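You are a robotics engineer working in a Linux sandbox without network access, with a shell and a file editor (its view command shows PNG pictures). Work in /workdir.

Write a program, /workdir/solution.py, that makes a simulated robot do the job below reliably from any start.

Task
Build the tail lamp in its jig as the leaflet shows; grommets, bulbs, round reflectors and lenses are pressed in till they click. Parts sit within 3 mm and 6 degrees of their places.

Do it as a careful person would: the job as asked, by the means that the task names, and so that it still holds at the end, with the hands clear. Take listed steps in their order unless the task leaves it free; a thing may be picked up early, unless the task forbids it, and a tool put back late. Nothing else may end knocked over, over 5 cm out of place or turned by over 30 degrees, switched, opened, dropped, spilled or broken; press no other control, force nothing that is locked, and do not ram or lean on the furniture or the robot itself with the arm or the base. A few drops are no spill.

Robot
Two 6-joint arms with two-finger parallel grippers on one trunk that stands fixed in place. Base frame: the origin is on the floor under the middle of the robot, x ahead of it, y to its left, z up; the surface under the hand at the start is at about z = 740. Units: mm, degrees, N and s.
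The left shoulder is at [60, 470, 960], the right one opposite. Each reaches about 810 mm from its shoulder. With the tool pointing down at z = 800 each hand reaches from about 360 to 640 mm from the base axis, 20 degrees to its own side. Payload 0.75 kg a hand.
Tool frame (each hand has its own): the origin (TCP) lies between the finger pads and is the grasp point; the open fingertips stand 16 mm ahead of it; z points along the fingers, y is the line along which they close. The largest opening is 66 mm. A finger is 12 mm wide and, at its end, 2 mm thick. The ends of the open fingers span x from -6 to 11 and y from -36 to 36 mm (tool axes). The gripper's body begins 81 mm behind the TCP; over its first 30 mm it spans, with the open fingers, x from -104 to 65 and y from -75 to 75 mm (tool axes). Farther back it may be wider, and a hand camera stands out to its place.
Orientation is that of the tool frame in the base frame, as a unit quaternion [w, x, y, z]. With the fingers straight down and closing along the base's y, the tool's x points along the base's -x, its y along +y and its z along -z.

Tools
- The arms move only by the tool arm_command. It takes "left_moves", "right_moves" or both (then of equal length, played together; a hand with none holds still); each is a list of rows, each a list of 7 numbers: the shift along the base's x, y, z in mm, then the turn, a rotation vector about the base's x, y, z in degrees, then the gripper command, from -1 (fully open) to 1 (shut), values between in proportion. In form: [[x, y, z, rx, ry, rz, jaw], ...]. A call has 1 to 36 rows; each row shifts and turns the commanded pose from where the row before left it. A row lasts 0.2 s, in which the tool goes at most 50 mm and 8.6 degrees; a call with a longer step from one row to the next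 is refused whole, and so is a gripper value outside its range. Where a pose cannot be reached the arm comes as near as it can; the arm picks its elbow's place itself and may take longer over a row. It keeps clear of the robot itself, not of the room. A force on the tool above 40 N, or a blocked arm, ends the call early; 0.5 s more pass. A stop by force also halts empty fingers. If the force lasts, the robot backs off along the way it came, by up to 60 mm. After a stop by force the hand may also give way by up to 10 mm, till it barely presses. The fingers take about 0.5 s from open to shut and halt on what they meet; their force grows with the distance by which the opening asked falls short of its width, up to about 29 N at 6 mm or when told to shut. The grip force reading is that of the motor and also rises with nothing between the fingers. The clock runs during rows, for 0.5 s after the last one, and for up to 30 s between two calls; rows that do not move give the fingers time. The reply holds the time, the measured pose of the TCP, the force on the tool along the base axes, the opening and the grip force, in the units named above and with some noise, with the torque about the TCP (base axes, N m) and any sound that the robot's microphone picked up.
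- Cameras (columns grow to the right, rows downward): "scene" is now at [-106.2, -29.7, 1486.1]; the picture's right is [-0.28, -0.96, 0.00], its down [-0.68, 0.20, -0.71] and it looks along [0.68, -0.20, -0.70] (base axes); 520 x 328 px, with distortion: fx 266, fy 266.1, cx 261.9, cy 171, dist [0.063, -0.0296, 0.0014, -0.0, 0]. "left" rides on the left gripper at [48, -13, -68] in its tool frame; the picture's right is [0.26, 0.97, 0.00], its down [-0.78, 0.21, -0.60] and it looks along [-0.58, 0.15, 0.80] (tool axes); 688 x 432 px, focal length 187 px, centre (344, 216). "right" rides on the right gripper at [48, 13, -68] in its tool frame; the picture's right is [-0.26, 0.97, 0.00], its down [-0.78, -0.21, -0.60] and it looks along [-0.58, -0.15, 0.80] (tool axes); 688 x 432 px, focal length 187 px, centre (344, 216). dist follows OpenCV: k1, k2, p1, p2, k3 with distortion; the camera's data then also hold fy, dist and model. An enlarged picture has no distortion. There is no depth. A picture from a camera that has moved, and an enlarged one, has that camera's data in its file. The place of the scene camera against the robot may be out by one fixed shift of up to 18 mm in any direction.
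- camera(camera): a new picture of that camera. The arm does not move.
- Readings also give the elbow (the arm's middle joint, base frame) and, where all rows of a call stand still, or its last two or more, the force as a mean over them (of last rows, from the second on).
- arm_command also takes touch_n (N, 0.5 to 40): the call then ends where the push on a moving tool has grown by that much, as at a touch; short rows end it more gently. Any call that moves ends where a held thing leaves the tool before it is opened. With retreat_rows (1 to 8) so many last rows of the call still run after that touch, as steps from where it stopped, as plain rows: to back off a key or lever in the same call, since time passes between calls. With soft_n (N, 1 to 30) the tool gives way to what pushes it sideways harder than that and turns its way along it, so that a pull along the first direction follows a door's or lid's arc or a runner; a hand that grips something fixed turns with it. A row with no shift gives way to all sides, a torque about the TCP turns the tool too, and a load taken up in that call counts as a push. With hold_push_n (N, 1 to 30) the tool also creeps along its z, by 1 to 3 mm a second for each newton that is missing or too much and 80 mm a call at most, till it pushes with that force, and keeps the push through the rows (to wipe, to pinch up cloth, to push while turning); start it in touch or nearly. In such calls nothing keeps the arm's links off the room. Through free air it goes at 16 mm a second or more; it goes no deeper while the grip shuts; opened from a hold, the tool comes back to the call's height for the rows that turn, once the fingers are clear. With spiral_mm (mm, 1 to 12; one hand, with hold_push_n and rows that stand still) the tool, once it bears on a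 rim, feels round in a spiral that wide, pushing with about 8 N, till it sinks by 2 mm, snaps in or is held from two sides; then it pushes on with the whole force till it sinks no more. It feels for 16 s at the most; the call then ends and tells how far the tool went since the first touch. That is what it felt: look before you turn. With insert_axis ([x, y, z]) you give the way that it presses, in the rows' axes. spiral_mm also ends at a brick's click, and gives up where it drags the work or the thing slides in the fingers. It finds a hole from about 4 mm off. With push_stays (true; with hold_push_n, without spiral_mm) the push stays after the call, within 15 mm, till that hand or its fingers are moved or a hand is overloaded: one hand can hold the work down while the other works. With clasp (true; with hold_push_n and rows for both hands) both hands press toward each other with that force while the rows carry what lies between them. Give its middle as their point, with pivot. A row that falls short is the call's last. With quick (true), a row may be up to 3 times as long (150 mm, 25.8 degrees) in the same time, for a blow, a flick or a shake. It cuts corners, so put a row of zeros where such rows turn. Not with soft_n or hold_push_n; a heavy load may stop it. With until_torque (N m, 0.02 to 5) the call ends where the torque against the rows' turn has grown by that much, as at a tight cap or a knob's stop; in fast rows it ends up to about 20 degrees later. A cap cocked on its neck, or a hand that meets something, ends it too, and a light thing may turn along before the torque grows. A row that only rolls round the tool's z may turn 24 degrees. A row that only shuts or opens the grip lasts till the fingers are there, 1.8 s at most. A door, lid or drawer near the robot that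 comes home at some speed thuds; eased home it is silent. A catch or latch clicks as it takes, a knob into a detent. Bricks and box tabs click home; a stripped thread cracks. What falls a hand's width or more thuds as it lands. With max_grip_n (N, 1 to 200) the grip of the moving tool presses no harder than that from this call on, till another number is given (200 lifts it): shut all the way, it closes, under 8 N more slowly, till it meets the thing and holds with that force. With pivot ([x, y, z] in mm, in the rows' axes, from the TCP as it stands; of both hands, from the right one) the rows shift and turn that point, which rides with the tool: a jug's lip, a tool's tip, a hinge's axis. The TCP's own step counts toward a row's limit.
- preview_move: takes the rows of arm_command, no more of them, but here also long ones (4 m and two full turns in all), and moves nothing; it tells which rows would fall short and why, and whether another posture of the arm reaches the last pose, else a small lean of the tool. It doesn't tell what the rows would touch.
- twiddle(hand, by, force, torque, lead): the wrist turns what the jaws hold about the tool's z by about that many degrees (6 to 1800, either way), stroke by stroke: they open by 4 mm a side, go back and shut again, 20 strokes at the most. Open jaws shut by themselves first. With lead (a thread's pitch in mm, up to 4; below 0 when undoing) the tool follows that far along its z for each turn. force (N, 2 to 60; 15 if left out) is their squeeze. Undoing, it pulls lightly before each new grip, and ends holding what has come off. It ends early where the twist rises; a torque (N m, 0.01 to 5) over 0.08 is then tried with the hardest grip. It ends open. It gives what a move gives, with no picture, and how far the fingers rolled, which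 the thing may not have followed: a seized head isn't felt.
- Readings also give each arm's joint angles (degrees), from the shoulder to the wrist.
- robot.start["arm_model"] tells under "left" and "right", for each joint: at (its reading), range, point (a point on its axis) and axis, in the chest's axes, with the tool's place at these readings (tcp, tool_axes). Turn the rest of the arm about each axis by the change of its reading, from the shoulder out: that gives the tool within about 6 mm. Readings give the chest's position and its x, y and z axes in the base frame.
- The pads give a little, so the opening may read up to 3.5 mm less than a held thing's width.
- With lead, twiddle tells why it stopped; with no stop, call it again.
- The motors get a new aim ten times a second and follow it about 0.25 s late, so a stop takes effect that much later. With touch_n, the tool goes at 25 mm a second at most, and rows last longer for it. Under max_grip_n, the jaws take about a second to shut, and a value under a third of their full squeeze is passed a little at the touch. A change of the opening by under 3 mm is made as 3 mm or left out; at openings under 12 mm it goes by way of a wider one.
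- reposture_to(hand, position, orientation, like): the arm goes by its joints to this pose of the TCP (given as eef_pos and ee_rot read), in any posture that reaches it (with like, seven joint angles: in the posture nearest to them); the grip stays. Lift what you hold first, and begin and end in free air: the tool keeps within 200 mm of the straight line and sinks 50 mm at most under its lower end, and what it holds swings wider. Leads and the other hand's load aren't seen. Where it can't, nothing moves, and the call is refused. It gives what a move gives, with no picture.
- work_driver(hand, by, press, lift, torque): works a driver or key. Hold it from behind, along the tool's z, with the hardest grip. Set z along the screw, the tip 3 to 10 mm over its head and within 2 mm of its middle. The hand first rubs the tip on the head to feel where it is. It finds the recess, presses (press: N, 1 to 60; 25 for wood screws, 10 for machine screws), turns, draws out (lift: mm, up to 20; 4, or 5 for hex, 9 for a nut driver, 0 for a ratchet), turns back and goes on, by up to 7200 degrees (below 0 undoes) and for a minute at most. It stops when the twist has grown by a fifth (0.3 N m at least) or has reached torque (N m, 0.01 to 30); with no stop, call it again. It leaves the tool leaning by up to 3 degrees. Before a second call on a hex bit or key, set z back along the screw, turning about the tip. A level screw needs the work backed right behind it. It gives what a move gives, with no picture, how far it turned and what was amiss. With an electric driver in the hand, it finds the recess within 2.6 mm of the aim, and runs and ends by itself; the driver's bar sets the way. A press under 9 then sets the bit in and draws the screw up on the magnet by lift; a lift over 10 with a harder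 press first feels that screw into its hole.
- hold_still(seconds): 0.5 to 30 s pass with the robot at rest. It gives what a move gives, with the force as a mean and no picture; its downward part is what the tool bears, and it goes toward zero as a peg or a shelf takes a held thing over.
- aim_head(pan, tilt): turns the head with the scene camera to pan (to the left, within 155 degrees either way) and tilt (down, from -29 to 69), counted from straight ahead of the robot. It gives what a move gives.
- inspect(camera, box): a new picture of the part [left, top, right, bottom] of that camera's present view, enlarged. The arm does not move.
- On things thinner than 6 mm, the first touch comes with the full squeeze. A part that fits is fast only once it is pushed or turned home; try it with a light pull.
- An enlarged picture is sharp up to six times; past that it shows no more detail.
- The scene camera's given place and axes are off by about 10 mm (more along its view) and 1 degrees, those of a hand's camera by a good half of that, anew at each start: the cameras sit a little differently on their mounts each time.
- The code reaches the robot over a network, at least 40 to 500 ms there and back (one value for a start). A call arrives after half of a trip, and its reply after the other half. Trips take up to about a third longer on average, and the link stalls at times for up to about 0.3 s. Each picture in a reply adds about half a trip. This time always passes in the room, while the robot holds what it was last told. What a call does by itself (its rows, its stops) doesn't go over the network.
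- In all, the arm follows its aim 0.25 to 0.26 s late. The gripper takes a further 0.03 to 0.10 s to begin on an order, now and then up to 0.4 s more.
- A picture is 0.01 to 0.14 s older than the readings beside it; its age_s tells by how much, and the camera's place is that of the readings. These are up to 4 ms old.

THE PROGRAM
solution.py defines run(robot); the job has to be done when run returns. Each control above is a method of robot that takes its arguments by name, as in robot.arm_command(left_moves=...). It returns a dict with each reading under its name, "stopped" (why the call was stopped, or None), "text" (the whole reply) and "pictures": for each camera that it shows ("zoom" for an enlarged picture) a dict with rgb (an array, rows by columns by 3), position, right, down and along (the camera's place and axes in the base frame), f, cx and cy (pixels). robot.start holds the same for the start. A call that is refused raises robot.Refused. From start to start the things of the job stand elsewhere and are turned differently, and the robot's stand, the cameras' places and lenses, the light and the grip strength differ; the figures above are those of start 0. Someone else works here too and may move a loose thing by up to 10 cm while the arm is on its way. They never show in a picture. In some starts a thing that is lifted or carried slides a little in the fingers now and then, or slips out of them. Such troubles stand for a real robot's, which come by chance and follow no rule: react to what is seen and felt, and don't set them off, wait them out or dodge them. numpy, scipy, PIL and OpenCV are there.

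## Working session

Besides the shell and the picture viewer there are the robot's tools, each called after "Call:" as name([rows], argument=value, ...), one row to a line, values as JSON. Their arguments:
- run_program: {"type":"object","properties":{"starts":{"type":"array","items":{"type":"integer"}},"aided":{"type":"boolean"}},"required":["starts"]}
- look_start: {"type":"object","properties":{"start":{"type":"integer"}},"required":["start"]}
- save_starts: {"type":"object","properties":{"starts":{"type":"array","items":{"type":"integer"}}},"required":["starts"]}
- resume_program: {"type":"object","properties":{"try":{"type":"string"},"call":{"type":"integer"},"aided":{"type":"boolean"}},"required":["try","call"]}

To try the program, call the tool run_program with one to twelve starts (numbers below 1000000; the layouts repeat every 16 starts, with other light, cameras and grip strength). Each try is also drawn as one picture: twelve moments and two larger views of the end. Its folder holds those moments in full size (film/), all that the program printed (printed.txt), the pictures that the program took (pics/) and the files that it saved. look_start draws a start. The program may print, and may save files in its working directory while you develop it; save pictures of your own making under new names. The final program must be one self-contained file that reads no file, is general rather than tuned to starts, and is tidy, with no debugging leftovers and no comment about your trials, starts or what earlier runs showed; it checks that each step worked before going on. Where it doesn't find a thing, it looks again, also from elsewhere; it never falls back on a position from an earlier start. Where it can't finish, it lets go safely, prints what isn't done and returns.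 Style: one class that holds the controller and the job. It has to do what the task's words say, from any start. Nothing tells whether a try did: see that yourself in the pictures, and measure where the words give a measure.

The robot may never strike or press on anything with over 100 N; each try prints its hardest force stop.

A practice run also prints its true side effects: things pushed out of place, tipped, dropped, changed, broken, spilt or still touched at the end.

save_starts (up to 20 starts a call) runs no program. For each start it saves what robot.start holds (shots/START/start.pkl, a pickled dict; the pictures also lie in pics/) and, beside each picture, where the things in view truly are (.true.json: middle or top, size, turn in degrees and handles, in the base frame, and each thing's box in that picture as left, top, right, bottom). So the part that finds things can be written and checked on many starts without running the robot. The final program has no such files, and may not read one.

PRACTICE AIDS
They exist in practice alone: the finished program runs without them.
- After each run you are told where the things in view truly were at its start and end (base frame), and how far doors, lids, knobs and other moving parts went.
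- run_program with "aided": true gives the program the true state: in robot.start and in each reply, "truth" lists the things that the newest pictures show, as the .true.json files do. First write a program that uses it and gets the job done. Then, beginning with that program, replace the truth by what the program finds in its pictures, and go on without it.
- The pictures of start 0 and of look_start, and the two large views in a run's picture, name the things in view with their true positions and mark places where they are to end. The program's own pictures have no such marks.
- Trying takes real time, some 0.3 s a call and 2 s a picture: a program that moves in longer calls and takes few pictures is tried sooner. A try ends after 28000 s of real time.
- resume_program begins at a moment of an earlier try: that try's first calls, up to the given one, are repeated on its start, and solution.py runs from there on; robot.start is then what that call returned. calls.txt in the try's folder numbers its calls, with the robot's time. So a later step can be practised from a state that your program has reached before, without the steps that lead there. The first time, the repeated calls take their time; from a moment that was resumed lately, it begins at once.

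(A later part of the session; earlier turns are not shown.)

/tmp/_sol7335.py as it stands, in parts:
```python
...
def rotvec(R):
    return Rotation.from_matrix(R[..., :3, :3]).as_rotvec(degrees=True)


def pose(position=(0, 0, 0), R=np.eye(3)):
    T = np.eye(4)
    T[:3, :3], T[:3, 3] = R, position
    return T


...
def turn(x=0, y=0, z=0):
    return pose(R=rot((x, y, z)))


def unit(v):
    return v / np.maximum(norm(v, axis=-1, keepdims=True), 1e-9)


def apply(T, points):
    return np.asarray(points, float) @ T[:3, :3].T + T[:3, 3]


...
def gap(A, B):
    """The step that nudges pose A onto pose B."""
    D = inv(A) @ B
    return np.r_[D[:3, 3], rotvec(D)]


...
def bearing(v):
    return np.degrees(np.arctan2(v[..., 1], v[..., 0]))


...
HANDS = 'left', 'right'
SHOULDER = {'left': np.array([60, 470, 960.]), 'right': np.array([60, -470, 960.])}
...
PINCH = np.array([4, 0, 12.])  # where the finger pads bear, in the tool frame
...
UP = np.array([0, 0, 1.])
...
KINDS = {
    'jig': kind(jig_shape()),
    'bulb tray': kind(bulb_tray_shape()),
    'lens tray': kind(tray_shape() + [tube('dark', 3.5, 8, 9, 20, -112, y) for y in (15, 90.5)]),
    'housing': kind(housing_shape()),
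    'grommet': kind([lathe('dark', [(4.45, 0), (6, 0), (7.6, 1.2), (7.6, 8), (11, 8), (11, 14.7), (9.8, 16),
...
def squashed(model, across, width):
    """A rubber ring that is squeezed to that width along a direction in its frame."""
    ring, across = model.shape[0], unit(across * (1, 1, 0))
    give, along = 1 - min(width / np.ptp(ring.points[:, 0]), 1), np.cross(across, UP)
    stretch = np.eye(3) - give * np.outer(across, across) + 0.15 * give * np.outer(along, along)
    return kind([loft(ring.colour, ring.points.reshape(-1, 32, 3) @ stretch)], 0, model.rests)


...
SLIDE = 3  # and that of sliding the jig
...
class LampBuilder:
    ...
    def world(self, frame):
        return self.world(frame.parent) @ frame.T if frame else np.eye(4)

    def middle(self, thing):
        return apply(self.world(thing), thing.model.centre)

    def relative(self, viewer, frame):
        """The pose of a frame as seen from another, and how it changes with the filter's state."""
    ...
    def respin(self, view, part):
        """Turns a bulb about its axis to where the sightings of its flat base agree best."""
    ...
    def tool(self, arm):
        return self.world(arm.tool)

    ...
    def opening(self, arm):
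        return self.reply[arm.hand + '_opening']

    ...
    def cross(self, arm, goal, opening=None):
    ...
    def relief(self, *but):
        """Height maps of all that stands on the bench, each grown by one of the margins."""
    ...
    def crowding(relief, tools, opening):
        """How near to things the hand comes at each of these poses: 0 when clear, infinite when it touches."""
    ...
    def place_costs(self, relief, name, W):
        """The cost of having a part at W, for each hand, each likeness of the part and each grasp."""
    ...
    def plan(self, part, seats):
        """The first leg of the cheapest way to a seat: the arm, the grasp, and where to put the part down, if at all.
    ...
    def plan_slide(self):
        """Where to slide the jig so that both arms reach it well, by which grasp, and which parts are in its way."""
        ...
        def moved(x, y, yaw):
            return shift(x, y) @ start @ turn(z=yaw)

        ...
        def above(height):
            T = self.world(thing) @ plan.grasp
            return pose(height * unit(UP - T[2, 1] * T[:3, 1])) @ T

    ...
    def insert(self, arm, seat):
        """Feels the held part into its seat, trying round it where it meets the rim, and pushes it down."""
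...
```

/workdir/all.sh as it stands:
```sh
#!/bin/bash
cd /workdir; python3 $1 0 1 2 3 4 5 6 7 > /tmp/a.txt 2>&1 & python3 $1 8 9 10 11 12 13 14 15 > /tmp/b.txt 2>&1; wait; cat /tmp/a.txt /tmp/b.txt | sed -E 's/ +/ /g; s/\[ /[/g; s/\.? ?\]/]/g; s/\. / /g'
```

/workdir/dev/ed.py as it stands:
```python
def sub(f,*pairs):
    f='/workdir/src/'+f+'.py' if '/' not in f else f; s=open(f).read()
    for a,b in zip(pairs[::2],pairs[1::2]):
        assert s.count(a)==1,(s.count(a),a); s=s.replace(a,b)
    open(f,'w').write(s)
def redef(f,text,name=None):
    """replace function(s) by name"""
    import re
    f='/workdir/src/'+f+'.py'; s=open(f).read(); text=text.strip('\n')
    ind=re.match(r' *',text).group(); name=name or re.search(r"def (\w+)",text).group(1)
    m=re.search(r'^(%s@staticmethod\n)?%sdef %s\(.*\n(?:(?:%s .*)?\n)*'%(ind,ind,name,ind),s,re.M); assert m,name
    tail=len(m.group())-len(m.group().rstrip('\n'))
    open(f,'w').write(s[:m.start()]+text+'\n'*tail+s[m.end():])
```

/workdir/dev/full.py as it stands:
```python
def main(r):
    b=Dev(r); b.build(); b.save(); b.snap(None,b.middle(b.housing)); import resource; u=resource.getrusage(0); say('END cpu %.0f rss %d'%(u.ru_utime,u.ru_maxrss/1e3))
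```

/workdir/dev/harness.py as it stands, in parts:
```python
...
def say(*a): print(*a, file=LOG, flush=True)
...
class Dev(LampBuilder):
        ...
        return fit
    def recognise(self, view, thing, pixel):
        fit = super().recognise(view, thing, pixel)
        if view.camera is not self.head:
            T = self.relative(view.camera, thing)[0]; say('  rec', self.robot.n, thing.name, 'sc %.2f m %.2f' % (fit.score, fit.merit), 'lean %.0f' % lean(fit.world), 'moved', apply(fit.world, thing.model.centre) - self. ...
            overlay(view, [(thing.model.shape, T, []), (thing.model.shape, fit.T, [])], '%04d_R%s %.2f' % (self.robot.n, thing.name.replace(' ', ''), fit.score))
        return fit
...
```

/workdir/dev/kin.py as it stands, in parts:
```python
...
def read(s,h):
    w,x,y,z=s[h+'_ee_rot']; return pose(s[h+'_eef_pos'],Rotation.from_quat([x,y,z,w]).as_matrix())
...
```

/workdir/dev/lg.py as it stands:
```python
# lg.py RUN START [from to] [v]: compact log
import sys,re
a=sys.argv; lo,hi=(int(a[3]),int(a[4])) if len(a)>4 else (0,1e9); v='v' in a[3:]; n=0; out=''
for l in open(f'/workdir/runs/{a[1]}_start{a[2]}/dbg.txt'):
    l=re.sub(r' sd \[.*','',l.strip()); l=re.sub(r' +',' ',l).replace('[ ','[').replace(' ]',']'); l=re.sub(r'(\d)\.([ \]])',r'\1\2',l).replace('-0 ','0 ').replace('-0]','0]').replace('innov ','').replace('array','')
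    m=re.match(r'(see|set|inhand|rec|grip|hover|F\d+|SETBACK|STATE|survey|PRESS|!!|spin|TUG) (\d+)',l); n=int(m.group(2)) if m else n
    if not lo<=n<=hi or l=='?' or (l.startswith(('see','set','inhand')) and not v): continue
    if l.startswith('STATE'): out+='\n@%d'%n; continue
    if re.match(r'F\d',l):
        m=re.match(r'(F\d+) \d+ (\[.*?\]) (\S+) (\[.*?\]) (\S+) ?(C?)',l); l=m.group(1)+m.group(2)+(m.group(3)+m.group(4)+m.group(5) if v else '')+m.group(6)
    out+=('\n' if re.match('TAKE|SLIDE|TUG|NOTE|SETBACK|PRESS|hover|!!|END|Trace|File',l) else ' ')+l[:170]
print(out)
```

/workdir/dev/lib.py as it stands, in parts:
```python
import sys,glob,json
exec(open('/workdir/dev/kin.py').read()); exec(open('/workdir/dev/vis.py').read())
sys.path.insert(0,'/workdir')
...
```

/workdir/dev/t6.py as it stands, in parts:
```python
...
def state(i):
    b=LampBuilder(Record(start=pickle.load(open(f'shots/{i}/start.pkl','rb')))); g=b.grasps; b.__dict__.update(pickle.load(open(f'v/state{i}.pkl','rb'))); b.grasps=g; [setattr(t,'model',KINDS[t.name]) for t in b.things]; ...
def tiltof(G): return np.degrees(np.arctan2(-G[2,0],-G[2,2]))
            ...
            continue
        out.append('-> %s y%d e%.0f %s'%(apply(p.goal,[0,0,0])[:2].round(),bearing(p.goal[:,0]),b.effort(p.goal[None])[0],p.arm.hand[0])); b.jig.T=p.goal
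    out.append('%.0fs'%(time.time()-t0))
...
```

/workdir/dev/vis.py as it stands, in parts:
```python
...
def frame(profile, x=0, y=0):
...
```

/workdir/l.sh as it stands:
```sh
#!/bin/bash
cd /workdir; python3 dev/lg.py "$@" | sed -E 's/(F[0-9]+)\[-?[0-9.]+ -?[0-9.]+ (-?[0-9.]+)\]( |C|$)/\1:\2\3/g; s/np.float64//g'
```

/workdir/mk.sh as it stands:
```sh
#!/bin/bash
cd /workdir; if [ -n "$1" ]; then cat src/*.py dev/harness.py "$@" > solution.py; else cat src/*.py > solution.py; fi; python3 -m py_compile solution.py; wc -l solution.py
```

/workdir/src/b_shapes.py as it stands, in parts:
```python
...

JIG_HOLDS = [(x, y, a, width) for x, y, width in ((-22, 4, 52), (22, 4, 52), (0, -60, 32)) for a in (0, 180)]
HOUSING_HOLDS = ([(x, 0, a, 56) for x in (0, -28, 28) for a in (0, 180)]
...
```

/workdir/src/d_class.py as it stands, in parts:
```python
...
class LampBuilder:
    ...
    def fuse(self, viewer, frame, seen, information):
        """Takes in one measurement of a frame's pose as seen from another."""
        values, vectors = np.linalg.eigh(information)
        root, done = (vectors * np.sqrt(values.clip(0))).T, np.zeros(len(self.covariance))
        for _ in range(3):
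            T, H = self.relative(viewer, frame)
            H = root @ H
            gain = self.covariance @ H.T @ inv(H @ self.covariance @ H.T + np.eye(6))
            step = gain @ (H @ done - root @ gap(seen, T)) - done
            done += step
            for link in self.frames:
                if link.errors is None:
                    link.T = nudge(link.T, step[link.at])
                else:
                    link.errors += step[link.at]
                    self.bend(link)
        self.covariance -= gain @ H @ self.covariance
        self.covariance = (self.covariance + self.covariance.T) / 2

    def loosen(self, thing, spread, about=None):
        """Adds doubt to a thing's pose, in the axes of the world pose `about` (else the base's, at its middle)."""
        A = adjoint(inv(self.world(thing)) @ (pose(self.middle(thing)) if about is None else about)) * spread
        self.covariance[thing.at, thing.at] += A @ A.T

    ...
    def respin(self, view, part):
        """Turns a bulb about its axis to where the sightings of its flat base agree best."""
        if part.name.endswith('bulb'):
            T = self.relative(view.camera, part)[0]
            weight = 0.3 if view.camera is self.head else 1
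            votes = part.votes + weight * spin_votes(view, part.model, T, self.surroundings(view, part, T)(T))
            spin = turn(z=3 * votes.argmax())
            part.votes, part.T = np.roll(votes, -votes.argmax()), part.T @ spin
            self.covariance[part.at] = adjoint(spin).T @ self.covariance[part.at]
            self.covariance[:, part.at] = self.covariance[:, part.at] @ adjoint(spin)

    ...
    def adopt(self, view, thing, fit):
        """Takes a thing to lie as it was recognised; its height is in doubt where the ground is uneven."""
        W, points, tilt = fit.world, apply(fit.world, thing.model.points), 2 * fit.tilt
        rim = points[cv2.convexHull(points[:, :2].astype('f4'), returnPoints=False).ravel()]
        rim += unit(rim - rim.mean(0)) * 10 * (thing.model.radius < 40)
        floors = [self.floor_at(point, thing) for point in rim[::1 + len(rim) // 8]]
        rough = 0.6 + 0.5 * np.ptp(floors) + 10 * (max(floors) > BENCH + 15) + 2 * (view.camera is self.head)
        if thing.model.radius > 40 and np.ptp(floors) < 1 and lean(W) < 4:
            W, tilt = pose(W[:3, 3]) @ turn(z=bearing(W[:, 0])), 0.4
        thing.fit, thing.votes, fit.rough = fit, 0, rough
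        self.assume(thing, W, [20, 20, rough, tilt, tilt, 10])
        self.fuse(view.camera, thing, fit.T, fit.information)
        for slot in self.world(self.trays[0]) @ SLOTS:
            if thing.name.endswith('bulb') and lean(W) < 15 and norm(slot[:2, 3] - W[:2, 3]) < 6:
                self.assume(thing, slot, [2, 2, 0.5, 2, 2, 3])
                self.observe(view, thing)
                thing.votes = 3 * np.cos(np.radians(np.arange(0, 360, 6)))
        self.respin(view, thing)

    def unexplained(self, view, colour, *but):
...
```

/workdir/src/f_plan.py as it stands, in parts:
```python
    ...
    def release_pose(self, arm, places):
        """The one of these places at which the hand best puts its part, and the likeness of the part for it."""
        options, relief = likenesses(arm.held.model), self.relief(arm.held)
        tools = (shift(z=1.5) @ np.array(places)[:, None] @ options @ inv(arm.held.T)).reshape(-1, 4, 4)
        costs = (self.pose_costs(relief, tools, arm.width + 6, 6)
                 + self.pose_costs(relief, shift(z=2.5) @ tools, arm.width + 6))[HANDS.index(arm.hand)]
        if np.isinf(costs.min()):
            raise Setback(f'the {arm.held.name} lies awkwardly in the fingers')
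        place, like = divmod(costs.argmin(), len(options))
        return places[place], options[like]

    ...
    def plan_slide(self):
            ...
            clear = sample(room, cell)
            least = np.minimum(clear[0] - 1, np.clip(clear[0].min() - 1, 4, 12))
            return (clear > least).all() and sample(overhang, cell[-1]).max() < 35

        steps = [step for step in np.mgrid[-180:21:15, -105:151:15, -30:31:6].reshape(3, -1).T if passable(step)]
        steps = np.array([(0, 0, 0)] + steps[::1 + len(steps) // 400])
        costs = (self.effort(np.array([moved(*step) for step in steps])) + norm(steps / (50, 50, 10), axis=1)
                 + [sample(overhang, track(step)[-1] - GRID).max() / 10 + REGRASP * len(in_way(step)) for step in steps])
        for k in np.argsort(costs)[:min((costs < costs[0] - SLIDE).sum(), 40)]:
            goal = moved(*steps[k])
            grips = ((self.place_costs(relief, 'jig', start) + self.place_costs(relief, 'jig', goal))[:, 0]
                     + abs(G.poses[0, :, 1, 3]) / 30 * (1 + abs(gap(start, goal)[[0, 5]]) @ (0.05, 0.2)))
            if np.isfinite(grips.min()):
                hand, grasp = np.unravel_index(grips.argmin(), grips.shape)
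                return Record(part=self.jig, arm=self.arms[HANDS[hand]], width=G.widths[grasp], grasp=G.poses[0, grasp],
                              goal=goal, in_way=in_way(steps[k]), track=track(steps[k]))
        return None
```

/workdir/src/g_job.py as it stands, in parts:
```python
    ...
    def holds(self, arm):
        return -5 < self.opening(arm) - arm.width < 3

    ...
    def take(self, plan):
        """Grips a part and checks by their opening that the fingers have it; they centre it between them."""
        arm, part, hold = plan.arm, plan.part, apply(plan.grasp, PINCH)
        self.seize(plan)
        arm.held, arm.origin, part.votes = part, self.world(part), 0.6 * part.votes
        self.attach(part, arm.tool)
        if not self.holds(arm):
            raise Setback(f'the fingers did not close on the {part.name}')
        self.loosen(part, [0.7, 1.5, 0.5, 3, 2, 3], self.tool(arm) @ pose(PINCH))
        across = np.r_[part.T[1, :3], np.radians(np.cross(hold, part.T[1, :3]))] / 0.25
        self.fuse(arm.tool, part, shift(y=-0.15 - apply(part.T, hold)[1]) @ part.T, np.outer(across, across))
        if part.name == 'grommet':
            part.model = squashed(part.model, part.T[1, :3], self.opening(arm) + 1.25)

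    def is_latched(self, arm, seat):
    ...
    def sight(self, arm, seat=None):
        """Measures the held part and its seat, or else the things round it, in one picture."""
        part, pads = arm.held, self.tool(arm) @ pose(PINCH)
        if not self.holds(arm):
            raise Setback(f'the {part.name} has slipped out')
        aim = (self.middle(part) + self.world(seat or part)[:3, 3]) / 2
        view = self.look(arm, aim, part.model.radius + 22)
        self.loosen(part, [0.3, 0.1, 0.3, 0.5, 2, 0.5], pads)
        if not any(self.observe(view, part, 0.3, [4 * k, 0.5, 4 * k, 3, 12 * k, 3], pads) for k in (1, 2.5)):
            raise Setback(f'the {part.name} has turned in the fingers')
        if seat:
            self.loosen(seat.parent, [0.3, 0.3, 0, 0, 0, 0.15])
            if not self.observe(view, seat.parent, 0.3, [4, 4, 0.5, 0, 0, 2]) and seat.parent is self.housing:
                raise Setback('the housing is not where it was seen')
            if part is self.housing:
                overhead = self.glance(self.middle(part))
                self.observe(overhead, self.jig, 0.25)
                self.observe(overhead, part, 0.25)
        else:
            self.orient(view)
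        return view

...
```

```bash
cd /workdir
cat > /tmp/e1.py <<'E'
import sys; sys.path.insert(0,'/workdir/dev')
from ed import *
sub('d_class','''        """Takes in one measurement of a frame's pose as seen from another."""
        values, vectors = np.linalg.eigh(information)
        root, done = (vectors * np.sqrt(values.clip(0))).T, np.zeros(len(self.covariance))
''','''        """Takes in one measurement of a frame's pose as seen from another; a big surprise is blamed on that frame."""
        values, vectors = np.linalg.eigh(information)
        root, done = (vectors * np.sqrt(values.clip(0))).T, np.zeros(len(self.covariance))
        T, H = self.relative(viewer, frame)
        if self.surprise(root @ gap(T, seen), root @ H) > 30:
            self.covariance[frame.at, frame.at] += np.outer(gap(T, seen), gap(T, seen))
''','''    def loosen(self, thing''','''    def surprise(self, residual, H):
        return residual @ np.linalg.solve(H @ self.covariance @ H.T + np.eye(6), residual)

    def loosen(self, thing''',
'spin = turn(z=3 * votes.argmax())','spin = turn(z=(3 * votes.argmax() + 90) % 180 - 90)')
sub('g_job','''        self.respin(view, thing)
        arm.jaw, arm.width''','''        hold = above(0)
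        self.respin(view, thing)
        plan.grasp = inv(self.world(thing)) @ hold
        arm.jaw, arm.width''',
'''        if part.name == 'grommet':
            part.model = squashed(part.model, part.T[1, :3], self.opening(arm) + 1.25)
''','',
'''        aim = (self.middle(part) + self.world(seat or part)''','''        if part.name == 'grommet':
            part.model = squashed(KINDS[part.name], part.T[1, :3], self.opening(arm) + 1.25)
        aim = (self.middle(part) + self.world(seat or part)''',
'return -5 < self.opening','return -5.7 < self.opening')
sub('b_shapes','''JIG_HOLDS = [(x, y, a, width) for x, y, width in ((-22, 4, 52), (22, 4, 52), (0, -60, 32)) for a in (0, 180)]''',
'''JIG_HOLDS = ([(x, 4, a, 52) for x in (-66, -60, -22, 22, 60, 66) for a in (0, 180)]
             + [(x, -60, a, 32) for x in (-36, 0, 36) for a in (0, 180)])''')
sub('f_plan','''[HANDS.index(arm.hand)]
        if np.isinf''','''[HANDS.index(arm.hand)]
        costs += norm(rotvec(inv(self.tool(arm)) @ tools), axis=1) / 180
        if np.isinf''')
E
python3 /tmp/e1.py; ./mk.sh; cat > /tmp/q2.py <<'E'
exec(open('dev/t6.py').read().split("if __name__")[0])
for i in map(int,sys.argv[1:]):
    b=state(i); rec={}
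    eff=b.effort
    def e(W): r=eff(W); rec['W']=W; rec['e']=r; return r
    b.effort=e; p=b.plan_slide(); d=norm(rec['W'][:,:2,3]-rec['W'][0,:2,3],axis=1)
    print(i,b.jig.T[:2,3].round(),round(bearing(b.jig.T[:,0])),'e0 %.0f'%rec['e'][0],[ '%d:%.0f'%(m,rec['e'][d<=m].min()) for m in (48,80,120,200)],'chosen',p and (p.goal[:2,3]-b.jig.T[:2,3]).round())
E
./all.sh /tmp/q2.py
```

```text
1927 solution.py
0 [421 -141] 174 e0 23 ['48:5', '80:3', '120:3', '200:3'] chosen [-30 60]
1 [591 -30] -90 e0 155 ['48:77', '80:52', '120:26', '200:12'] chosen [-165 0]
2 [421 -75] -4 e0 12 ['48:5', '80:5', '120:5', '200:5'] chosen [-45 15]
3 [491 -30] -90 e0 30 ['48:11', '80:7', '120:4', '200:2'] chosen [-150 0]
4 [574 -1] -14 e0 237 ['48:50', '80:29', '120:22', '200:22'] chosen [-105 0]
5 [511 19] 179 e0 35 ['48:15', '80:10', '120:7', '200:6'] chosen [-120 -30]
6 [491 -30] -90 e0 35 ['48:14', '80:10', '120:6', '200:4'] chosen [-150 0]
7 [514 -78] 175 e0 36 ['48:12', '80:9', '120:4', '200:1'] chosen [-135 60]
8 [430 -151] -13 e0 59 ['48:11', '80:9', '120:6', '200:6'] chosen [-60 90]
9 [500 -37] -1 e0 40 ['48:17', '80:11', '120:5', '200:3'] chosen [-120 0]
10 [437 -39] -1 e0 20 ['48:8', '80:7', '120:7', '200:7'] chosen [-45 30]
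11 [542 -42] 171 e0 65 ['48:19', '80:12', '120:12', '200:12'] chosen [-75 30]
12 [455 -108] -168 e0 33 ['48:15', '80:7', '120:3', '200:2'] chosen [-75 75]
13 [524 -95] 177 e0 62 ['48:38', '80:27', '120:12', '200:12'] chosen [-105 60]
14 [487 -95] 13 e0 75 ['48:20', '80:15', '120:13', '200:13'] chosen [-90 30]
15 [506 -100] 8 e0 77 ['48:25', '80:15', '120:8', '200:4'] chosen [-120 75]
```

```bash
cd /workdir && cat > /tmp/e2.py <<'E'
import sys; sys.path.insert(0,'/workdir/dev')
from ed import *
sub('f_plan','''        for k in np.argsort(costs)[:min((costs < costs[0] - SLIDE).sum(), 40)]:
            goal = moved(*steps[k])
            grips = ((self.place_costs(relief, 'jig', start) + self.place_costs(relief, 'jig', goal))[:, 0]
                     + abs(G.poses[0, :, 1, 3]) / 30 * (1 + abs(gap(start, goal)[[0, 5]]) @ (0.05, 0.2)))
''','''        take, holds = self.place_costs(self.relief(), 'jig', start), (start @ G.poses[0] @ pose(PINCH))[:, :3, 3]
        for k in np.argsort(costs)[:min((costs < costs[0] - SLIDE).sum(), 40)]:
            goal, across = moved(*steps[k]), np.cross(UP, unit(steps[k] * (1, 1, 0)))
            grips = ((take + self.place_costs(relief, 'jig', goal))[:, 0]
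                     + abs((holds - self.middle(self.jig)) @ across) / 10  # a pull off its middle turns the jig
                     + [3 * abs(unit(holds - SHOULDER[hand]) @ across) for hand in HANDS])  # an arm is soft sideways
''')
sub('/workdir/dev/t6.py',"p.arm.hand[0])); b.jig.T","p.arm.hand[0]+str(apply(p.grasp,PINCH)[:2].round())+'t%d c%.1f'%(tiltof(p.grasp),b.crowding(b.relief(),(b.jig.T@p.grasp)[None],p.width+9)[0]))); b.jig.T")
sub('/workdir/dev/harness.py','''    def recognise(self''','''    def surprise(self, r, H):
        s = super().surprise(r, H)
        if s > 15: say('  NIS%.0f' % s)
        return s
    def recognise(self''')
E
python3 /tmp/e2.py; ./mk.sh; ./all.sh dev/t6.py | grep -v '^ ' | cut -c1-200
```

```text
1929 solution.py
0 JIG [421 -141] y174 e23 -> [391 -81] y-179 e4 l[36 -60]t-37 c0.9 6s H w16 t15 c1.0 
1 JIG [591 -30] y-89 e155 -> [426 -30] y-89 e12 r[0 -60]t-30 c0.9 4s H w16 t7 c0.9 
2 JIG [421 -75] y-4 e12 -> [376 -60] y-4 e5 l[-60 4]t22 c0.9 5s H w56 t22 c0.7 8s
3 JIG [491 -30] y-89 e30 ASIDE amber bulb 4.7 [516 -303] -> [341 -30] y-89 e4 r[0 -60]t7 c0.9 8s H w56 t7 c0.0 
4 JIG [574 -1] y-14 e237 ASIDE bowl 4.1 [414 -138] -> [469 -1] y-8 e20 l[-60 4]t-22 c0.9 9s H w56 t29 c3.7 
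5 JIG [511 19] y179 e35 -> [391 -11] y173 e7 r[60 4]t29 c0.9 6s H w56 t7 c0.1 grommet? 
6 JIG [491 -30] y-90 e35 -> [341 -30] y-90 e4 r[0 -60]t7 c0.9 4s H w56 t15 c0.1 
7 JIG [514 -78] y174 e36 -> [379 -18] y-179 e2 r[-22 4]t15 c2.9 6s H w56 t15 c0.1 8s
8 JIG [430 -151] y-12 e59 -> [370 -61] y5 e7 r[-22 4]t0 c2.9 6s H w56 t22 c1.2 white bulb? 9s
9 JIG [500 -37] y-1 e40 -> [380 -37] y-13 e5 r[-22 4]t-15 c0.9 6s H w56 t15 c0.1 
10 JIG [437 -39] y0 e20 -> [392 -9] y0 e9 l[-22 4]t22 c0.9 6s H w56 t15 c0.1 
11 JIG [542 -42] y170 e65 -> [467 -12] y164 e13 l[36 -60]t-22 c0.9 5s H w56 t29 c2.0 
12 JIG [455 -108] y-167 e33 -> [380 -33] y-179 e3 r[36 -60]t7 c0.9 6s H w16 t22 c1.3 
13 JIG [524 -95] y176 e62 -> [419 -35] y146 e12 r[-22 4]t15 c0.9 8s H w16 t15 c1.0 grommet? 
14 JIG [487 -95] y13 e75 -> [397 -65] y1 e13 r[-22 4]t0 c2.9 6s H w56 t29 c1.7 9s
15 JIG [506 -100] y7 e77 -> [386 -25] y-4 e5 r[-22 4]t7 c0.9 6s H w56 t15 c0.1 
```

```bash
cd /workdir && ./mk.sh dev/full.py && cp -r src /tmp/src_026
```

```text
2049 solution.py
```

Call:
run_program(starts=[32,33,35,36,37,42,43,47], aided=true)

```text
start 32: the program ran to its end; ended at 1742 s after 1030 calls; force stops 0; side effects: none; picture: runs/026_start32/film.png
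truly, at the start (base frame, mm): lamp jig middle [422.0, -130.0, 756.0], turned 174.0 degrees; lamp housing middle [520.0, 169.0, 764.0], turned -89.0 degrees; reflector bowl middle [589.0, -327.0, 762.0], turned 82.0 degrees; reflector bowl middle [555.0, -394.0, 762.0], turned -90.0 degrees; reflector bowl middle [555.0, -466.0, 762.0], turned -90.0 degrees; reflector bowl middle [487.0, -624.0, 753.0], turned -118.0 degrees; steel collar middle [372.0, -364.0, 761.0], turned 92.0 degrees; steel collar middle [344.0, -451.0, 761.0], turned 167.0 degrees; steel collar middle [627.0, -503.0, 749.0], turned 110.0 degrees; amber bulb middle [316.0, -500.0, 770.0], turned -118.0 degrees; white bulb middle [501.0, -425.0, 770.0], turned -114.0 degrees; white bulb middle [345.0, -408.0, 770.0], turned 80.0 degrees; amber bulb middle [447.0, -558.0, 770.0], turned -76.0 degrees; amber lens middle [412.0, 87.0, 767.0], turned -89.0 degrees; red lens middle [410.0, 217.0, 767.0], turned -89.0 degrees; amber lens middle [327.0, 86.0, 767.0], turned -89.0 degrees
truly, at the end (base frame, mm): lamp jig middle [397.0, -68.0, 756.0], turned 178.0 degrees; lamp housing middle [396.0, -69.0, 777.0], turned 178.0 degrees; reflector bowl middle [423.0, -80.0, 789.0], turned 85.0 degrees; reflector bowl middle [488.0, -83.0, 789.0], turned -70.0 degrees; reflector bowl middle [304.0, -76.0, 789.0], turned -122.0 degrees; steel collar middle [486.0, -131.0, 775.0], turned 97.0 degrees; steel collar middle [394.0, -127.0, 775.0], turned 174.0 degrees; steel collar middle [303.0, -124.0, 775.0], turned 121.0 degrees; white bulb middle [369.0, -78.0, 794.0], turned 179.0 degrees; amber bulb middle [304.0, -76.0, 794.0], turned -2.0 degrees; amber lens middle [412.0, 87.0, 767.0], turned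 -89.0 degrees; red lens middle [396.0, -79.0, 803.0], turned -2.0 degrees; amber lens middle [488.0, -82.0, 803.0], turned 178.0 degrees; round reflector middle [368.0, -20.0, 776.0], turned 155.0 degrees; round reflector middle [428.0, -22.0, 776.0], turned -178.0 degrees; rubber grommet middle [302.0, -124.0, 769.0], turned 125.0 degrees
Trying again: the fingers did not close on the collar.
Trying again: the white bulb does not go in.
Trying again: the amber lens is not home.
Trying again: the amber lens is not home.
Trying again: the amber lens is not home.
Trying again: the amber lens is not home.

start 33: the program ran to its end; ended at 1401 s after 918 calls; force stops 0; side effects: none; picture: runs/026_start33/film.png
truly, at the start (base frame, mm): lamp jig middle [580.0, -30.0, 756.0], turned -90.0 degrees; lamp housing middle [628.0, 277.0, 764.0], turned -88.0 degrees; reflector bowl middle [512.0, -459.0, 762.0], turned -104.0 degrees; reflector bowl middle [720.0, -263.0, 757.0], turned -156.0 degrees; reflector bowl middle [728.0, -379.0, 758.0], turned -160.0 degrees; reflector bowl middle [650.0, -489.0, 753.0], turned -179.0 degrees; steel collar middle [433.0, -276.0, 761.0], turned 147.0 degrees; steel collar middle [548.0, -268.0, 761.0], turned -103.0 degrees; steel collar middle [456.0, -464.0, 761.0], turned -157.0 degrees; amber bulb middle [421.0, -446.0, 770.0], turned -97.0 degrees; white bulb middle [619.0, -273.0, 770.0], turned 76.0 degrees; white bulb middle [497.0, -294.0, 770.0], turned -38.0 degrees; amber bulb middle [633.0, -435.0, 770.0], turned -36.0 degrees; amber lens middle [521.0, 193.0, 767.0], turned -88.0 degrees; red lens middle [517.0, 323.0, 767.0], turned -88.0 degrees; amber lens middle [436.0, 190.0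, 767.0], turned -88.0 degrees
truly, at the end (base frame, mm): lamp jig middle [431.0, -27.0, 756.0], turned -93.0 degrees; lamp housing middle [431.0, -27.0, 777.0], turned -92.0 degrees; reflector bowl middle [437.0, -119.0, 789.0], turned -102.0 degrees; reflector bowl middle [445.0, 64.0, 789.0], turned -166.0 degrees; steel collar middle [493.0, 62.0, 775.0], turned 98.0 degrees; steel collar middle [485.0, -121.0, 775.0], turned -170.0 degrees; amber bulb middle [437.0, -119.0, 794.0], turned 89.0 degrees; amber lens middle [445.0, 65.0, 803.0], turned -93.0 degrees; red lens middle [441.0, -27.0, 803.0], turned 87.0 degrees; amber lens middle [514.0, 228.0, 767.0], turned -106.0 degrees; round reflector middle [382.0, -55.0, 776.0], turned 134.0 degrees; round reflector middle [384.0, 5.0, 776.0], turned 114.0 degrees; rubber grommet middle [485.0, -121.0, 769.0], turned -16.0 degrees
Trying again: the amber lens lies awkwardly in the fingers.
Trying again: the amber lens lies awkwardly in the fingers.
Trying again: the amber lens lies awkwardly in the fingers.
Trying again: the housing is not where it was seen.
Trying again: the amber lens lies awkwardly in the fingers.
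Trying again: the amber lens lies awkwardly in the fingers.

start 35: the program ran to its end; ended at 1296 s after 760 calls; force stops 1, the hardest at 41 N; side effects: lamp bowl is still touched; picture: runs/026_start35/film.png
truly, at the start (base frame, mm): lamp jig middle [480.0, -30.0, 756.0], turned -90.0 degrees; lamp housing middle [581.0, 319.0, 764.0], turned 91.0 degrees; reflector bowl middle [592.0, -224.0, 762.0], turned 7.0 degrees; reflector bowl middle [418.0, -278.0, 762.0], turned 74.0 degrees; reflector bowl middle [597.0, -363.0, 762.0], turned 129.0 degrees; reflector bowl middle [555.0, -438.0, 762.0], turned -90.0 degrees; steel collar middle [342.0, -250.0, 762.0], turned -90.0 degrees; steel collar middle [367.0, -370.0, 761.0], turned -22.0 degrees; steel collar middle [340.0, -479.0, 752.0], turned 58.0 degrees; amber bulb middle [354.0, -161.0, 750.0], turned -46.0 degrees; white bulb middle [515.0, -392.0, 759.0], turned -100.0 degrees; white bulb middle [452.0, -335.0, 770.0], turned 58.0 degrees; amber bulb middle [527.0, -505.0, 761.0], turned 144.0 degrees; amber lens middle [418.0, 190.0, 767.0], turned -90.0 degrees; red lens middle [430.0, 374.0, 767.0], turned 88.0 degrees; amber lens middle [331.0, 227.0, 767.0], turned -180.0 degrees
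truly, at the end (base frame, mm): lamp jig middle [345.0, -26.0, 756.0], turned -93.0 degrees; lamp housing middle [346.0, -26.0, 777.0], turned -93.0 degrees; reflector bowl middle [355.0, -53.0, 789.0], turned 11.0 degrees; reflector bowl middle [360.0, 65.0, 789.0], turned -148.0 degrees; reflector bowl middle [243.0, -474.0, 1078.0], turned 134.0 degrees; reflector bowl middle [350.0, -118.0, 789.0], turned -111.0 degrees; steel collar middle [409.0, 63.0, 775.0], turned 67.0 degrees; steel collar middle [398.0, -121.0, 775.0], turned -18.0 degrees; steel collar middle [403.0, -29.0, 775.0], turned 87.0 degrees; amber bulb middle [525.0, -353.0, 759.0], turned -173.0 degrees; white bulb middle [522.0, -391.0, 759.0], turned -100.0 degrees; white bulb middle [357.0, 0.0, 794.0], turned -93.0 degrees; amber bulb middle [527.0, -505.0, 761.0], turned 144.0 degrees; amber lens middle [418.0, 190.0, 767.0], turned -90.0 degrees; red lens middle [430.0, 374.0, 767.0], turned 88.0 degrees; amber lens middle [331.0, 227.0, 767.0], turned -180.0 degrees
Trying again: there is no way to take the bowl.
Trying again: the white bulb does not go in.
Trying again: the white bulb is not where it was seen.
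Trying again: the white bulb is not where it was seen.
Trying again: the white bulb is not where it was seen.
Trying again: the right arm was stopped: stopped in row 5 (right hand): the force on the tool passed its limit at 41 N (the readings are from after the stop); the commanded pose is now the measured one.

start 36: the program ran to its end; ended at 1299 s after 603 calls; force stops 0; side effects: none; picture: runs/026_start36/film.png
truly, at the start (base frame, mm): lamp jig middle [571.0, -12.0, 756.0], turned -14.0 degrees; lamp housing middle [633.0, 269.0, 764.0], turned -89.0 degrees; reflector bowl middle [706.0, -182.0, 757.0], turned -164.0 degrees; reflector bowl middle [720.0, -313.0, 757.0], turned 124.0 degrees; reflector bowl middle [655.0, -366.0, 762.0], turned -90.0 degrees; reflector bowl middle [654.0, -530.0, 753.0], turned -148.0 degrees; steel collar middle [401.0, -296.0, 761.0], turned 10.0 degrees; steel collar middle [438.0, -304.0, 761.0], turned -64.0 degrees; steel collar middle [400.0, -488.0, 749.0], turned -176.0 degrees; amber bulb middle [494.0, -203.0, 770.0], turned -56.0 degrees; white bulb middle [522.0, -300.0, 770.0], turned 3.0 degrees; white bulb middle [407.0, -379.0, 770.0], turned 103.0 degrees; amber bulb middle [550.0, -446.0, 770.0], turned -104.0 degrees; amber lens middle [524.0, 187.0, 767.0], turned -89.0 degrees; red lens middle [522.0, 317.0, 767.0], turned -89.0 degrees; amber lens middle [439.0, 186.0, 767.0], turned -89.0 degrees
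truly, at the end (base frame, mm): lamp jig middle [473.0, -16.0, 756.0], turned -8.0 degrees; lamp housing middle [472.0, -16.0, 777.0], turned -8.0 degrees; reflector bowl middle [707.0, -182.0, 757.0], turned -164.0 degrees; reflector bowl middle [564.0, -19.0, 789.0], turned -169.0 degrees; reflector bowl middle [501.0, -10.0, 789.0], turned -109.0 degrees; reflector bowl middle [448.0, -2.0, 789.0], turned -73.0 degrees; steel collar middle [481.0, 41.0, 775.0], turned -41.0 degrees; steel collar middle [390.0, 55.0, 775.0], turned 36.0 degrees; amber bulb middle [494.0, -203.0, 770.0], turned -56.0 degrees; white bulb middle [522.0, -300.0, 770.0], turned 3.0 degrees; white bulb middle [407.0, -379.0, 770.0], turned 103.0 degrees; amber bulb middle [550.0, -446.0, 770.0], turned -104.0 degrees; amber lens middle [524.0, 187.0, 767.0], turned -89.0 degrees; red lens middle [522.0, 317.0, 767.0], turned -89.0 degrees; amber lens middle [439.0, 186.0, 767.0], turned -89.0 degrees; round reflector middle [424.0, 332.0, 758.0], turned 158.0 degrees
Trying again: the right arm was stopped: stopped in row 4 (right hand): the held thing left the tool; the commanded pose is now the measured one.
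Trying again: the bowl is not where it was seen.
Trying again: the bowl is not where it was seen.
Trying again: the bowl is not where it was seen.
Trying again: the bowl is not where it was seen.
Trying again: there is no way to take the bowl.

start 37: the program ran to its end; ended at 1522 s after 963 calls; force stops 0; side effects: none; picture: runs/026_start37/film.png
truly, at the start (base frame, mm): lamp jig middle [511.0, 30.0, 756.0], turned 179.0 degrees; lamp housing middle [528.0, 270.0, 764.0], turned -90.0 degrees; reflector bowl middle [591.0, -212.0, 762.0], turned -156.0 degrees; reflector bowl middle [532.0, -325.0, 762.0], turned 81.0 degrees; reflector bowl middle [623.0, -284.0, 753.0], turned -155.0 degrees; reflector bowl middle [474.0, -494.0, 758.0], turned 64.0 degrees; steel collar middle [465.0, -292.0, 761.0], turned -62.0 degrees; steel collar middle [302.0, -286.0, 761.0], turned -55.0 degrees; steel collar middle [408.0, -459.0, 761.0], turned -86.0 degrees; amber bulb middle [514.0, -202.0, 770.0], turned -35.0 degrees; white bulb middle [632.0, -316.0, 750.0], turned -87.0 degrees; white bulb middle [460.0, -377.0, 770.0], turned 157.0 degrees; amber bulb middle [526.0, -512.0, 761.0], turned 99.0 degrees; amber lens middle [418.0, 190.0, 767.0], turned -90.0 degrees; red lens middle [405.0, 388.0, 767.0], turned -101.0 degrees; amber lens middle [333.0, 190.0, 767.0], turned -90.0 degrees
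truly, at the end (base frame, mm): lamp jig middle [395.0, 2.0, 756.0], turned -180.0 degrees; lamp housing middle [395.0, 1.0, 777.0], turned 180.0 degrees; reflector bowl middle [422.0, -10.0, 789.0], turned -150.0 degrees; reflector bowl middle [303.0, -10.0, 789.0], turned -24.0 degrees; reflector bowl middle [488.0, -10.0, 789.0], turned -155.0 degrees; reflector bowl middle [368.0, -9.0, 789.0], turned 130.0 degrees; steel collar middle [396.0, -57.0, 775.0], turned -39.0 degrees; steel collar middle [487.0, -58.0, 775.0], turned -5.0 degrees; steel collar middle [303.0, -57.0, 775.0], turned -35.0 degrees; amber bulb middle [487.0, -10.0, 794.0], turned 0.0 degrees; white bulb middle [368.0, -9.0, 794.0], turned -1.0 degrees; white bulb middle [422.0, -9.0, 794.0], turned 0.0 degrees; amber bulb middle [303.0, -9.0, 794.0], turned -178.0 degrees; amber lens middle [417.0, 190.0, 767.0], turned -90.0 degrees; red lens middle [486.0, 419.0, 765.0], turned -175.0 degrees; amber lens middle [332.0, 190.0, 767.0], turned -90.0 degrees
Trying again: the fingers did not close on the grommet.
Trying again: the bowl is not where it was seen.
Trying again: the white bulb is not where it was seen.
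Trying again: the left arm was stopped: stopped in row 6 (left hand): the held thing left the tool; the commanded pose is now the measured one.
Trying again: the red lens does not go in.
Trying again: the fingers did not get round the red lens.

start 42: the program ran to its end; ended at 1416 s after 830 calls; force stops 0; side effects: none; picture: runs/026_start42/film.png
truly, at the start (base frame, mm): lamp jig middle [437.0, -50.0, 756.0], turned -1.0 degrees; lamp housing middle [564.0, 281.0, 764.0], turned -97.0 degrees; reflector bowl middle [550.0, -210.0, 762.0], turned -88.0 degrees; reflector bowl middle [553.0, -282.0, 762.0], turned -88.0 degrees; reflector bowl middle [555.0, -354.0, 762.0], turned -88.0 degrees; reflector bowl middle [549.0, -485.0, 758.0], turned -172.0 degrees; steel collar middle [374.0, -268.0, 761.0], turned 81.0 degrees; steel collar middle [505.0, -278.0, 761.0], turned 119.0 degrees; steel collar middle [337.0, -445.0, 761.0], turned -156.0 degrees; amber bulb middle [439.0, -427.0, 770.0], turned -160.0 degrees; white bulb middle [612.0, -282.0, 761.0], turned -75.0 degrees; white bulb middle [488.0, -318.0, 770.0], turned -25.0 degrees; amber bulb middle [494.0, -502.0, 750.0], turned 10.0 degrees; amber lens middle [403.0, 216.0, 767.0], turned -170.0 degrees; red lens middle [408.0, 322.0, 767.0], turned -89.0 degrees; amber lens middle [316.0, 272.0, 767.0], turned -114.0 degrees
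truly, at the end (base frame, mm): lamp jig middle [392.0, -20.0, 756.0], turned -1.0 degrees; lamp housing middle [392.0, -19.0, 777.0], turned -1.0 degrees; reflector bowl middle [364.0, -9.0, 789.0], turned -84.0 degrees; reflector bowl middle [483.0, -10.0, 789.0], turned 40.0 degrees; steel collar middle [484.0, 38.0, 775.0], turned -155.0 degrees; steel collar middle [300.0, 40.0, 775.0], turned -148.0 degrees; steel collar middle [392.0, 39.0, 775.0], turned -170.0 degrees; white bulb middle [365.0, -9.0, 794.0], turned -1.0 degrees; amber lens middle [300.0, -8.0, 803.0], turned 179.0 degrees; red lens middle [392.0, -9.0, 803.0], turned -1.0 degrees; amber lens middle [484.0, -10.0, 803.0], turned 179.0 degrees; round reflector middle [421.0, -67.0, 776.0], turned -86.0 degrees; round reflector middle [361.0, -67.0, 776.0], turned 70.0 degrees; rubber grommet middle [392.0, 39.0, 769.0], turned -170.0 degrees; rubber grommet middle [300.0, 40.0, 769.0], turned 14.0 degrees; rubber grommet middle [484.0, 38.0, 769.0], turned 113.0 degrees
Trying again: the amber lens is not home.
The tail lamp is built.

start 43: the program ran to its end; ended at 1510 s after 1015 calls; force stops 0; side effects: none; picture: runs/026_start43/film.png
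truly, at the start (base frame, mm): lamp jig middle [544.0, -31.0, 756.0], turned 171.0 degrees; lamp housing middle [672.0, 287.0, 764.0], turned 101.0 degrees; reflector bowl middle [463.0, -164.0, 758.0], turned -144.0 degrees; reflector bowl middle [724.0, -292.0, 753.0], turned 143.0 degrees; reflector bowl middle [655.0, -366.0, 762.0], turned -90.0 degrees; reflector bowl middle [555.0, -502.0, 753.0], turned -96.0 degrees; steel collar middle [467.0, -271.0, 761.0], turned -36.0 degrees; steel collar middle [417.0, -306.0, 761.0], turned -105.0 degrees; steel collar middle [387.0, -420.0, 752.0], turned -33.0 degrees; amber bulb middle [523.0, -230.0, 770.0], turned -94.0 degrees; white bulb middle [634.0, -283.0, 770.0], turned 157.0 degrees; white bulb middle [611.0, -362.0, 770.0], turned 176.0 degrees; amber bulb middle [652.0, -514.0, 761.0], turned 72.0 degrees; amber lens middle [515.0, 193.0, 767.0], turned -88.0 degrees; red lens middle [510.0, 323.0, 767.0], turned -88.0 degrees; amber lens middle [430.0, 190.0, 767.0], turned -88.0 degrees
truly, at the end (base frame, mm): lamp jig middle [475.0, -2.0, 756.0], turned 171.0 degrees; lamp housing middle [474.0, -3.0, 777.0], turned 172.0 degrees; reflector bowl middle [446.0, -8.0, 789.0], turned 157.0 degrees; steel collar middle [557.0, -74.0, 775.0], turned 74.0 degrees; steel collar middle [466.0, -60.0, 775.0], turned -108.0 degrees; steel collar middle [375.0, -47.0, 775.0], turned -34.0 degrees; amber bulb middle [564.0, -26.0, 794.0], turned 172.0 degrees; amber lens middle [564.0, -26.0, 803.0], turned -8.0 degrees; red lens middle [473.0, -13.0, 803.0], turned -8.0 degrees; amber lens middle [382.0, 1.0, 803.0], turned -8.0 degrees; round reflector middle [452.0, 49.0, 776.0], turned -116.0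 degrees; round reflector middle [511.0, 40.0, 776.0], turned -146.0 degrees; rubber grommet middle [375.0, -47.0, 769.0], turned 30.0 degrees; rubber grommet middle [466.0, -60.0, 769.0], turned 137.0 degrees; rubber grommet middle [557.0, -74.0, 769.0], turned 37.0 degrees
Trying again: the amber bulb does not go in.
Trying again: the housing is not where it was seen.
Trying again: the housing is not where it was seen.
Trying again: the housing is not where it was seen.
The tail lamp is built.

start 47: the program ran to its end; ended at 1688 s after 985 calls; force stops 0; side effects: none; picture: runs/026_start47/film.png
truly, at the start (base frame, mm): lamp jig middle [507.0, -111.0, 756.0], turned 8.0 degrees; lamp housing middle [548.0, 227.0, 764.0], turned -87.0 degrees; reflector bowl middle [319.0, -443.0, 762.0], turned -104.0 degrees; reflector bowl middle [532.0, -360.0, 762.0], turned -177.0 degrees; reflector bowl middle [622.0, -426.0, 753.0], turned 112.0 degrees; reflector bowl middle [458.0, -557.0, 753.0], turned 153.0 degrees; steel collar middle [471.0, -391.0, 761.0], turned -119.0 degrees; steel collar middle [387.0, -328.0, 761.0], turned 15.0 degrees; steel collar middle [617.0, -483.0, 747.0], turned -108.0 degrees; amber bulb middle [333.0, -283.0, 770.0], turned -172.0 degrees; white bulb middle [583.0, -343.0, 770.0], turned 56.0 degrees; white bulb middle [547.0, -450.0, 759.0], turned -12.0 degrees; amber bulb middle [509.0, -470.0, 759.0], turned 101.0 degrees; amber lens middle [430.0, 137.0, 767.0], turned -86.0 degrees; red lens middle [435.0, 270.0, 767.0], turned -87.0 degrees; amber lens middle [358.0, 136.0, 767.0], turned -87.0 degrees
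truly, at the end (base frame, mm): lamp jig middle [384.0, -31.0, 756.0], turned -3.0 degrees; lamp housing middle [383.0, -30.0, 777.0], turned -3.0 degrees; reflector bowl middle [476.0, -24.0, 789.0], turned 93.0 degrees; steel collar middle [295.0, 33.0, 775.0], turned -114.0 degrees; steel collar middle [387.0, 28.0, 775.0], turned -21.0 degrees; steel collar middle [478.0, 23.0, 775.0], turned -83.0 degrees; amber bulb middle [476.0, -25.0, 794.0], turned -2.0 degrees; white bulb middle [411.0, -21.0, 794.0], turned 176.0 degrees; amber lens middle [292.0, -15.0, 803.0], turned -3.0 degrees; red lens middle [384.0, -20.0, 803.0], turned 177.0 degrees; amber lens middle [476.0, -25.0, 803.0], turned -3.0 degrees; round reflector middle [351.0, -76.0, 776.0], turned 165.0 degrees; round reflector middle [411.0, -79.0, 776.0], turned -31.0 degrees; rubber grommet middle [387.0, 28.0, 769.0], turned -12.0 degrees; rubber grommet middle [295.0, 33.0, 769.0], turned 44.0 degrees; rubber grommet middle [479.0, 23.0, 769.0], turned 44.0 degrees
Trying again: the fingers did not close on the collar.
Trying again: the fingers did not close on the collar.
Trying again: the bowl is not where it was seen.
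The tail lamp is built.
```

```bash
cd /workdir; cat > s.sh <<'E'
#!/bin/bash
# s.sh RUN START [from to]: short log
cd /workdir; ./l.sh "$@" | sed -E 's/rec [0-9]+ [a-z ]+ sc ([0-9.]+) m ([0-9.-]+) /r\1\/\2 /g; s/the force on the tool passed its limit//; s/\(the readings are.*//; s/ F1[5-9]:7[0-9.]+//g; s/; the commanded pose.*one//; s/ stop None//; s/ survey [0-9]+ missing \[\]//' | grep -v '^@[0-9]*$'
E
chmod +x s.sh; grep -n SETBACK runs/026_start32/dbg.txt; ./s.sh 026 32 800 1030 | cut -c1-420
```

```text
339:SETBACK 285 the fingers did not close on the collar
702:SETBACK 562 the white bulb does not go in
1050:SETBACK 818 the amber lens is not home
1130:SETBACK 886 the amber lens is not home
1210:SETBACK 953 the amber lens is not home
1290:SETBACK 1020 the amber lens is not home
 F30:827.1 F34:827.1 slant 4 right
PRESS 804 [0.2 -0.1 -1.8] 0.6 F4:827.2 F10:827.3 F16:827.3 F22:827.1 F26:826.9 F30:826.9 F34:826.8 slant 4 right
SETBACK 818 the amber lens is not home
@828 EXAM amber lens [477 -84 800] lean 0 cost 0.5 right NIS16 e[-10.1 -2.2 -2.1] yaw 178/179 tilt 0/0
TAKE amber lens right w56 cost 0.0 gtilt 7 slant 7 seat [-92 0] grip 839 54.9 33.4
TUG 842 False
hover 848 [-0.1 -0.2 10.5] F0:4.7 F4:1.3 F7:-0.2 F10:-0.2
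PRESS 858 [0.3 -0.4 -1.6] 0.7 F4:827.1 F10:827.2 F16:827.1 F22:827.1 F26:826.9 F30:826.9 F34:826.8 slant 4 right
PRESS 872 [0.6 -0.3 -2.1] 0.8 F4:827.2 F10:827.2 F16:827.2 F22:827 F26:827.1 F30:826.9 F34:826.9 slant 4 right
SETBACK 886 the amber lens is not home
@896 EXAM amber lens [477 -84 800] lean 0 cost 0.5 right NIS24 e[-10.6 -2.5 -1.7] yaw 178/178 tilt 0/0
TAKE amber lens right w56 cost 0.0 gtilt 7 slant 7 seat [-92 0] grip 905 54.9 33.1
TUG 908 False
hover 915 [0.6 0.4 10] F0:4.1 F4:1.2 F7:-0.2 F10:-0.3
PRESS 925 [0.1 0.5 -1.7] 0.5 F4:827.4 F10:827.4 F16:827.3 F22:827.2 F26:827 F30:827.1 F34:827.1 slant 4 right
PRESS 939 [0.5 -0.3 -2] 0.9 F4:827.3 F10:827.3 F16:827.2 F22:827.2 F26:827 F30:827 F34:826.9 slant 4 right
SETBACK 953 the amber lens is not home
@963 EXAM amber lens [478 -85 800] lean 1 cost 0.5 right NIS21 e[-10.6 -2.5 -1.5] yaw 178/178 tilt 0/0
TAKE amber lens right w56 cost 0.0 gtilt 7 slant 7 seat [-92 0] grip 972 54.9 32.8
TUG 975 False
hover 981 [-0.3 0.6 10.9] F0:3.9 F4:0.9 F7:0.5 F10:-0.5
PRESS 991 [0.5 0.2 -1.7] 0.5 F4:827.2 F10:827.3 F16:827.1 F22:827.1 F26:827 F30:827 F34:827 slant 4 right
PRESS 1005 [0.3 0.2 -1.9] 0.5 F4:827.4 F10:827.6 F16:827.3 F22:827.2 F26:827.1 F30:827 F34:827 slant 4 right
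SETBACK 1020 the amber lens is not home
END quit
```

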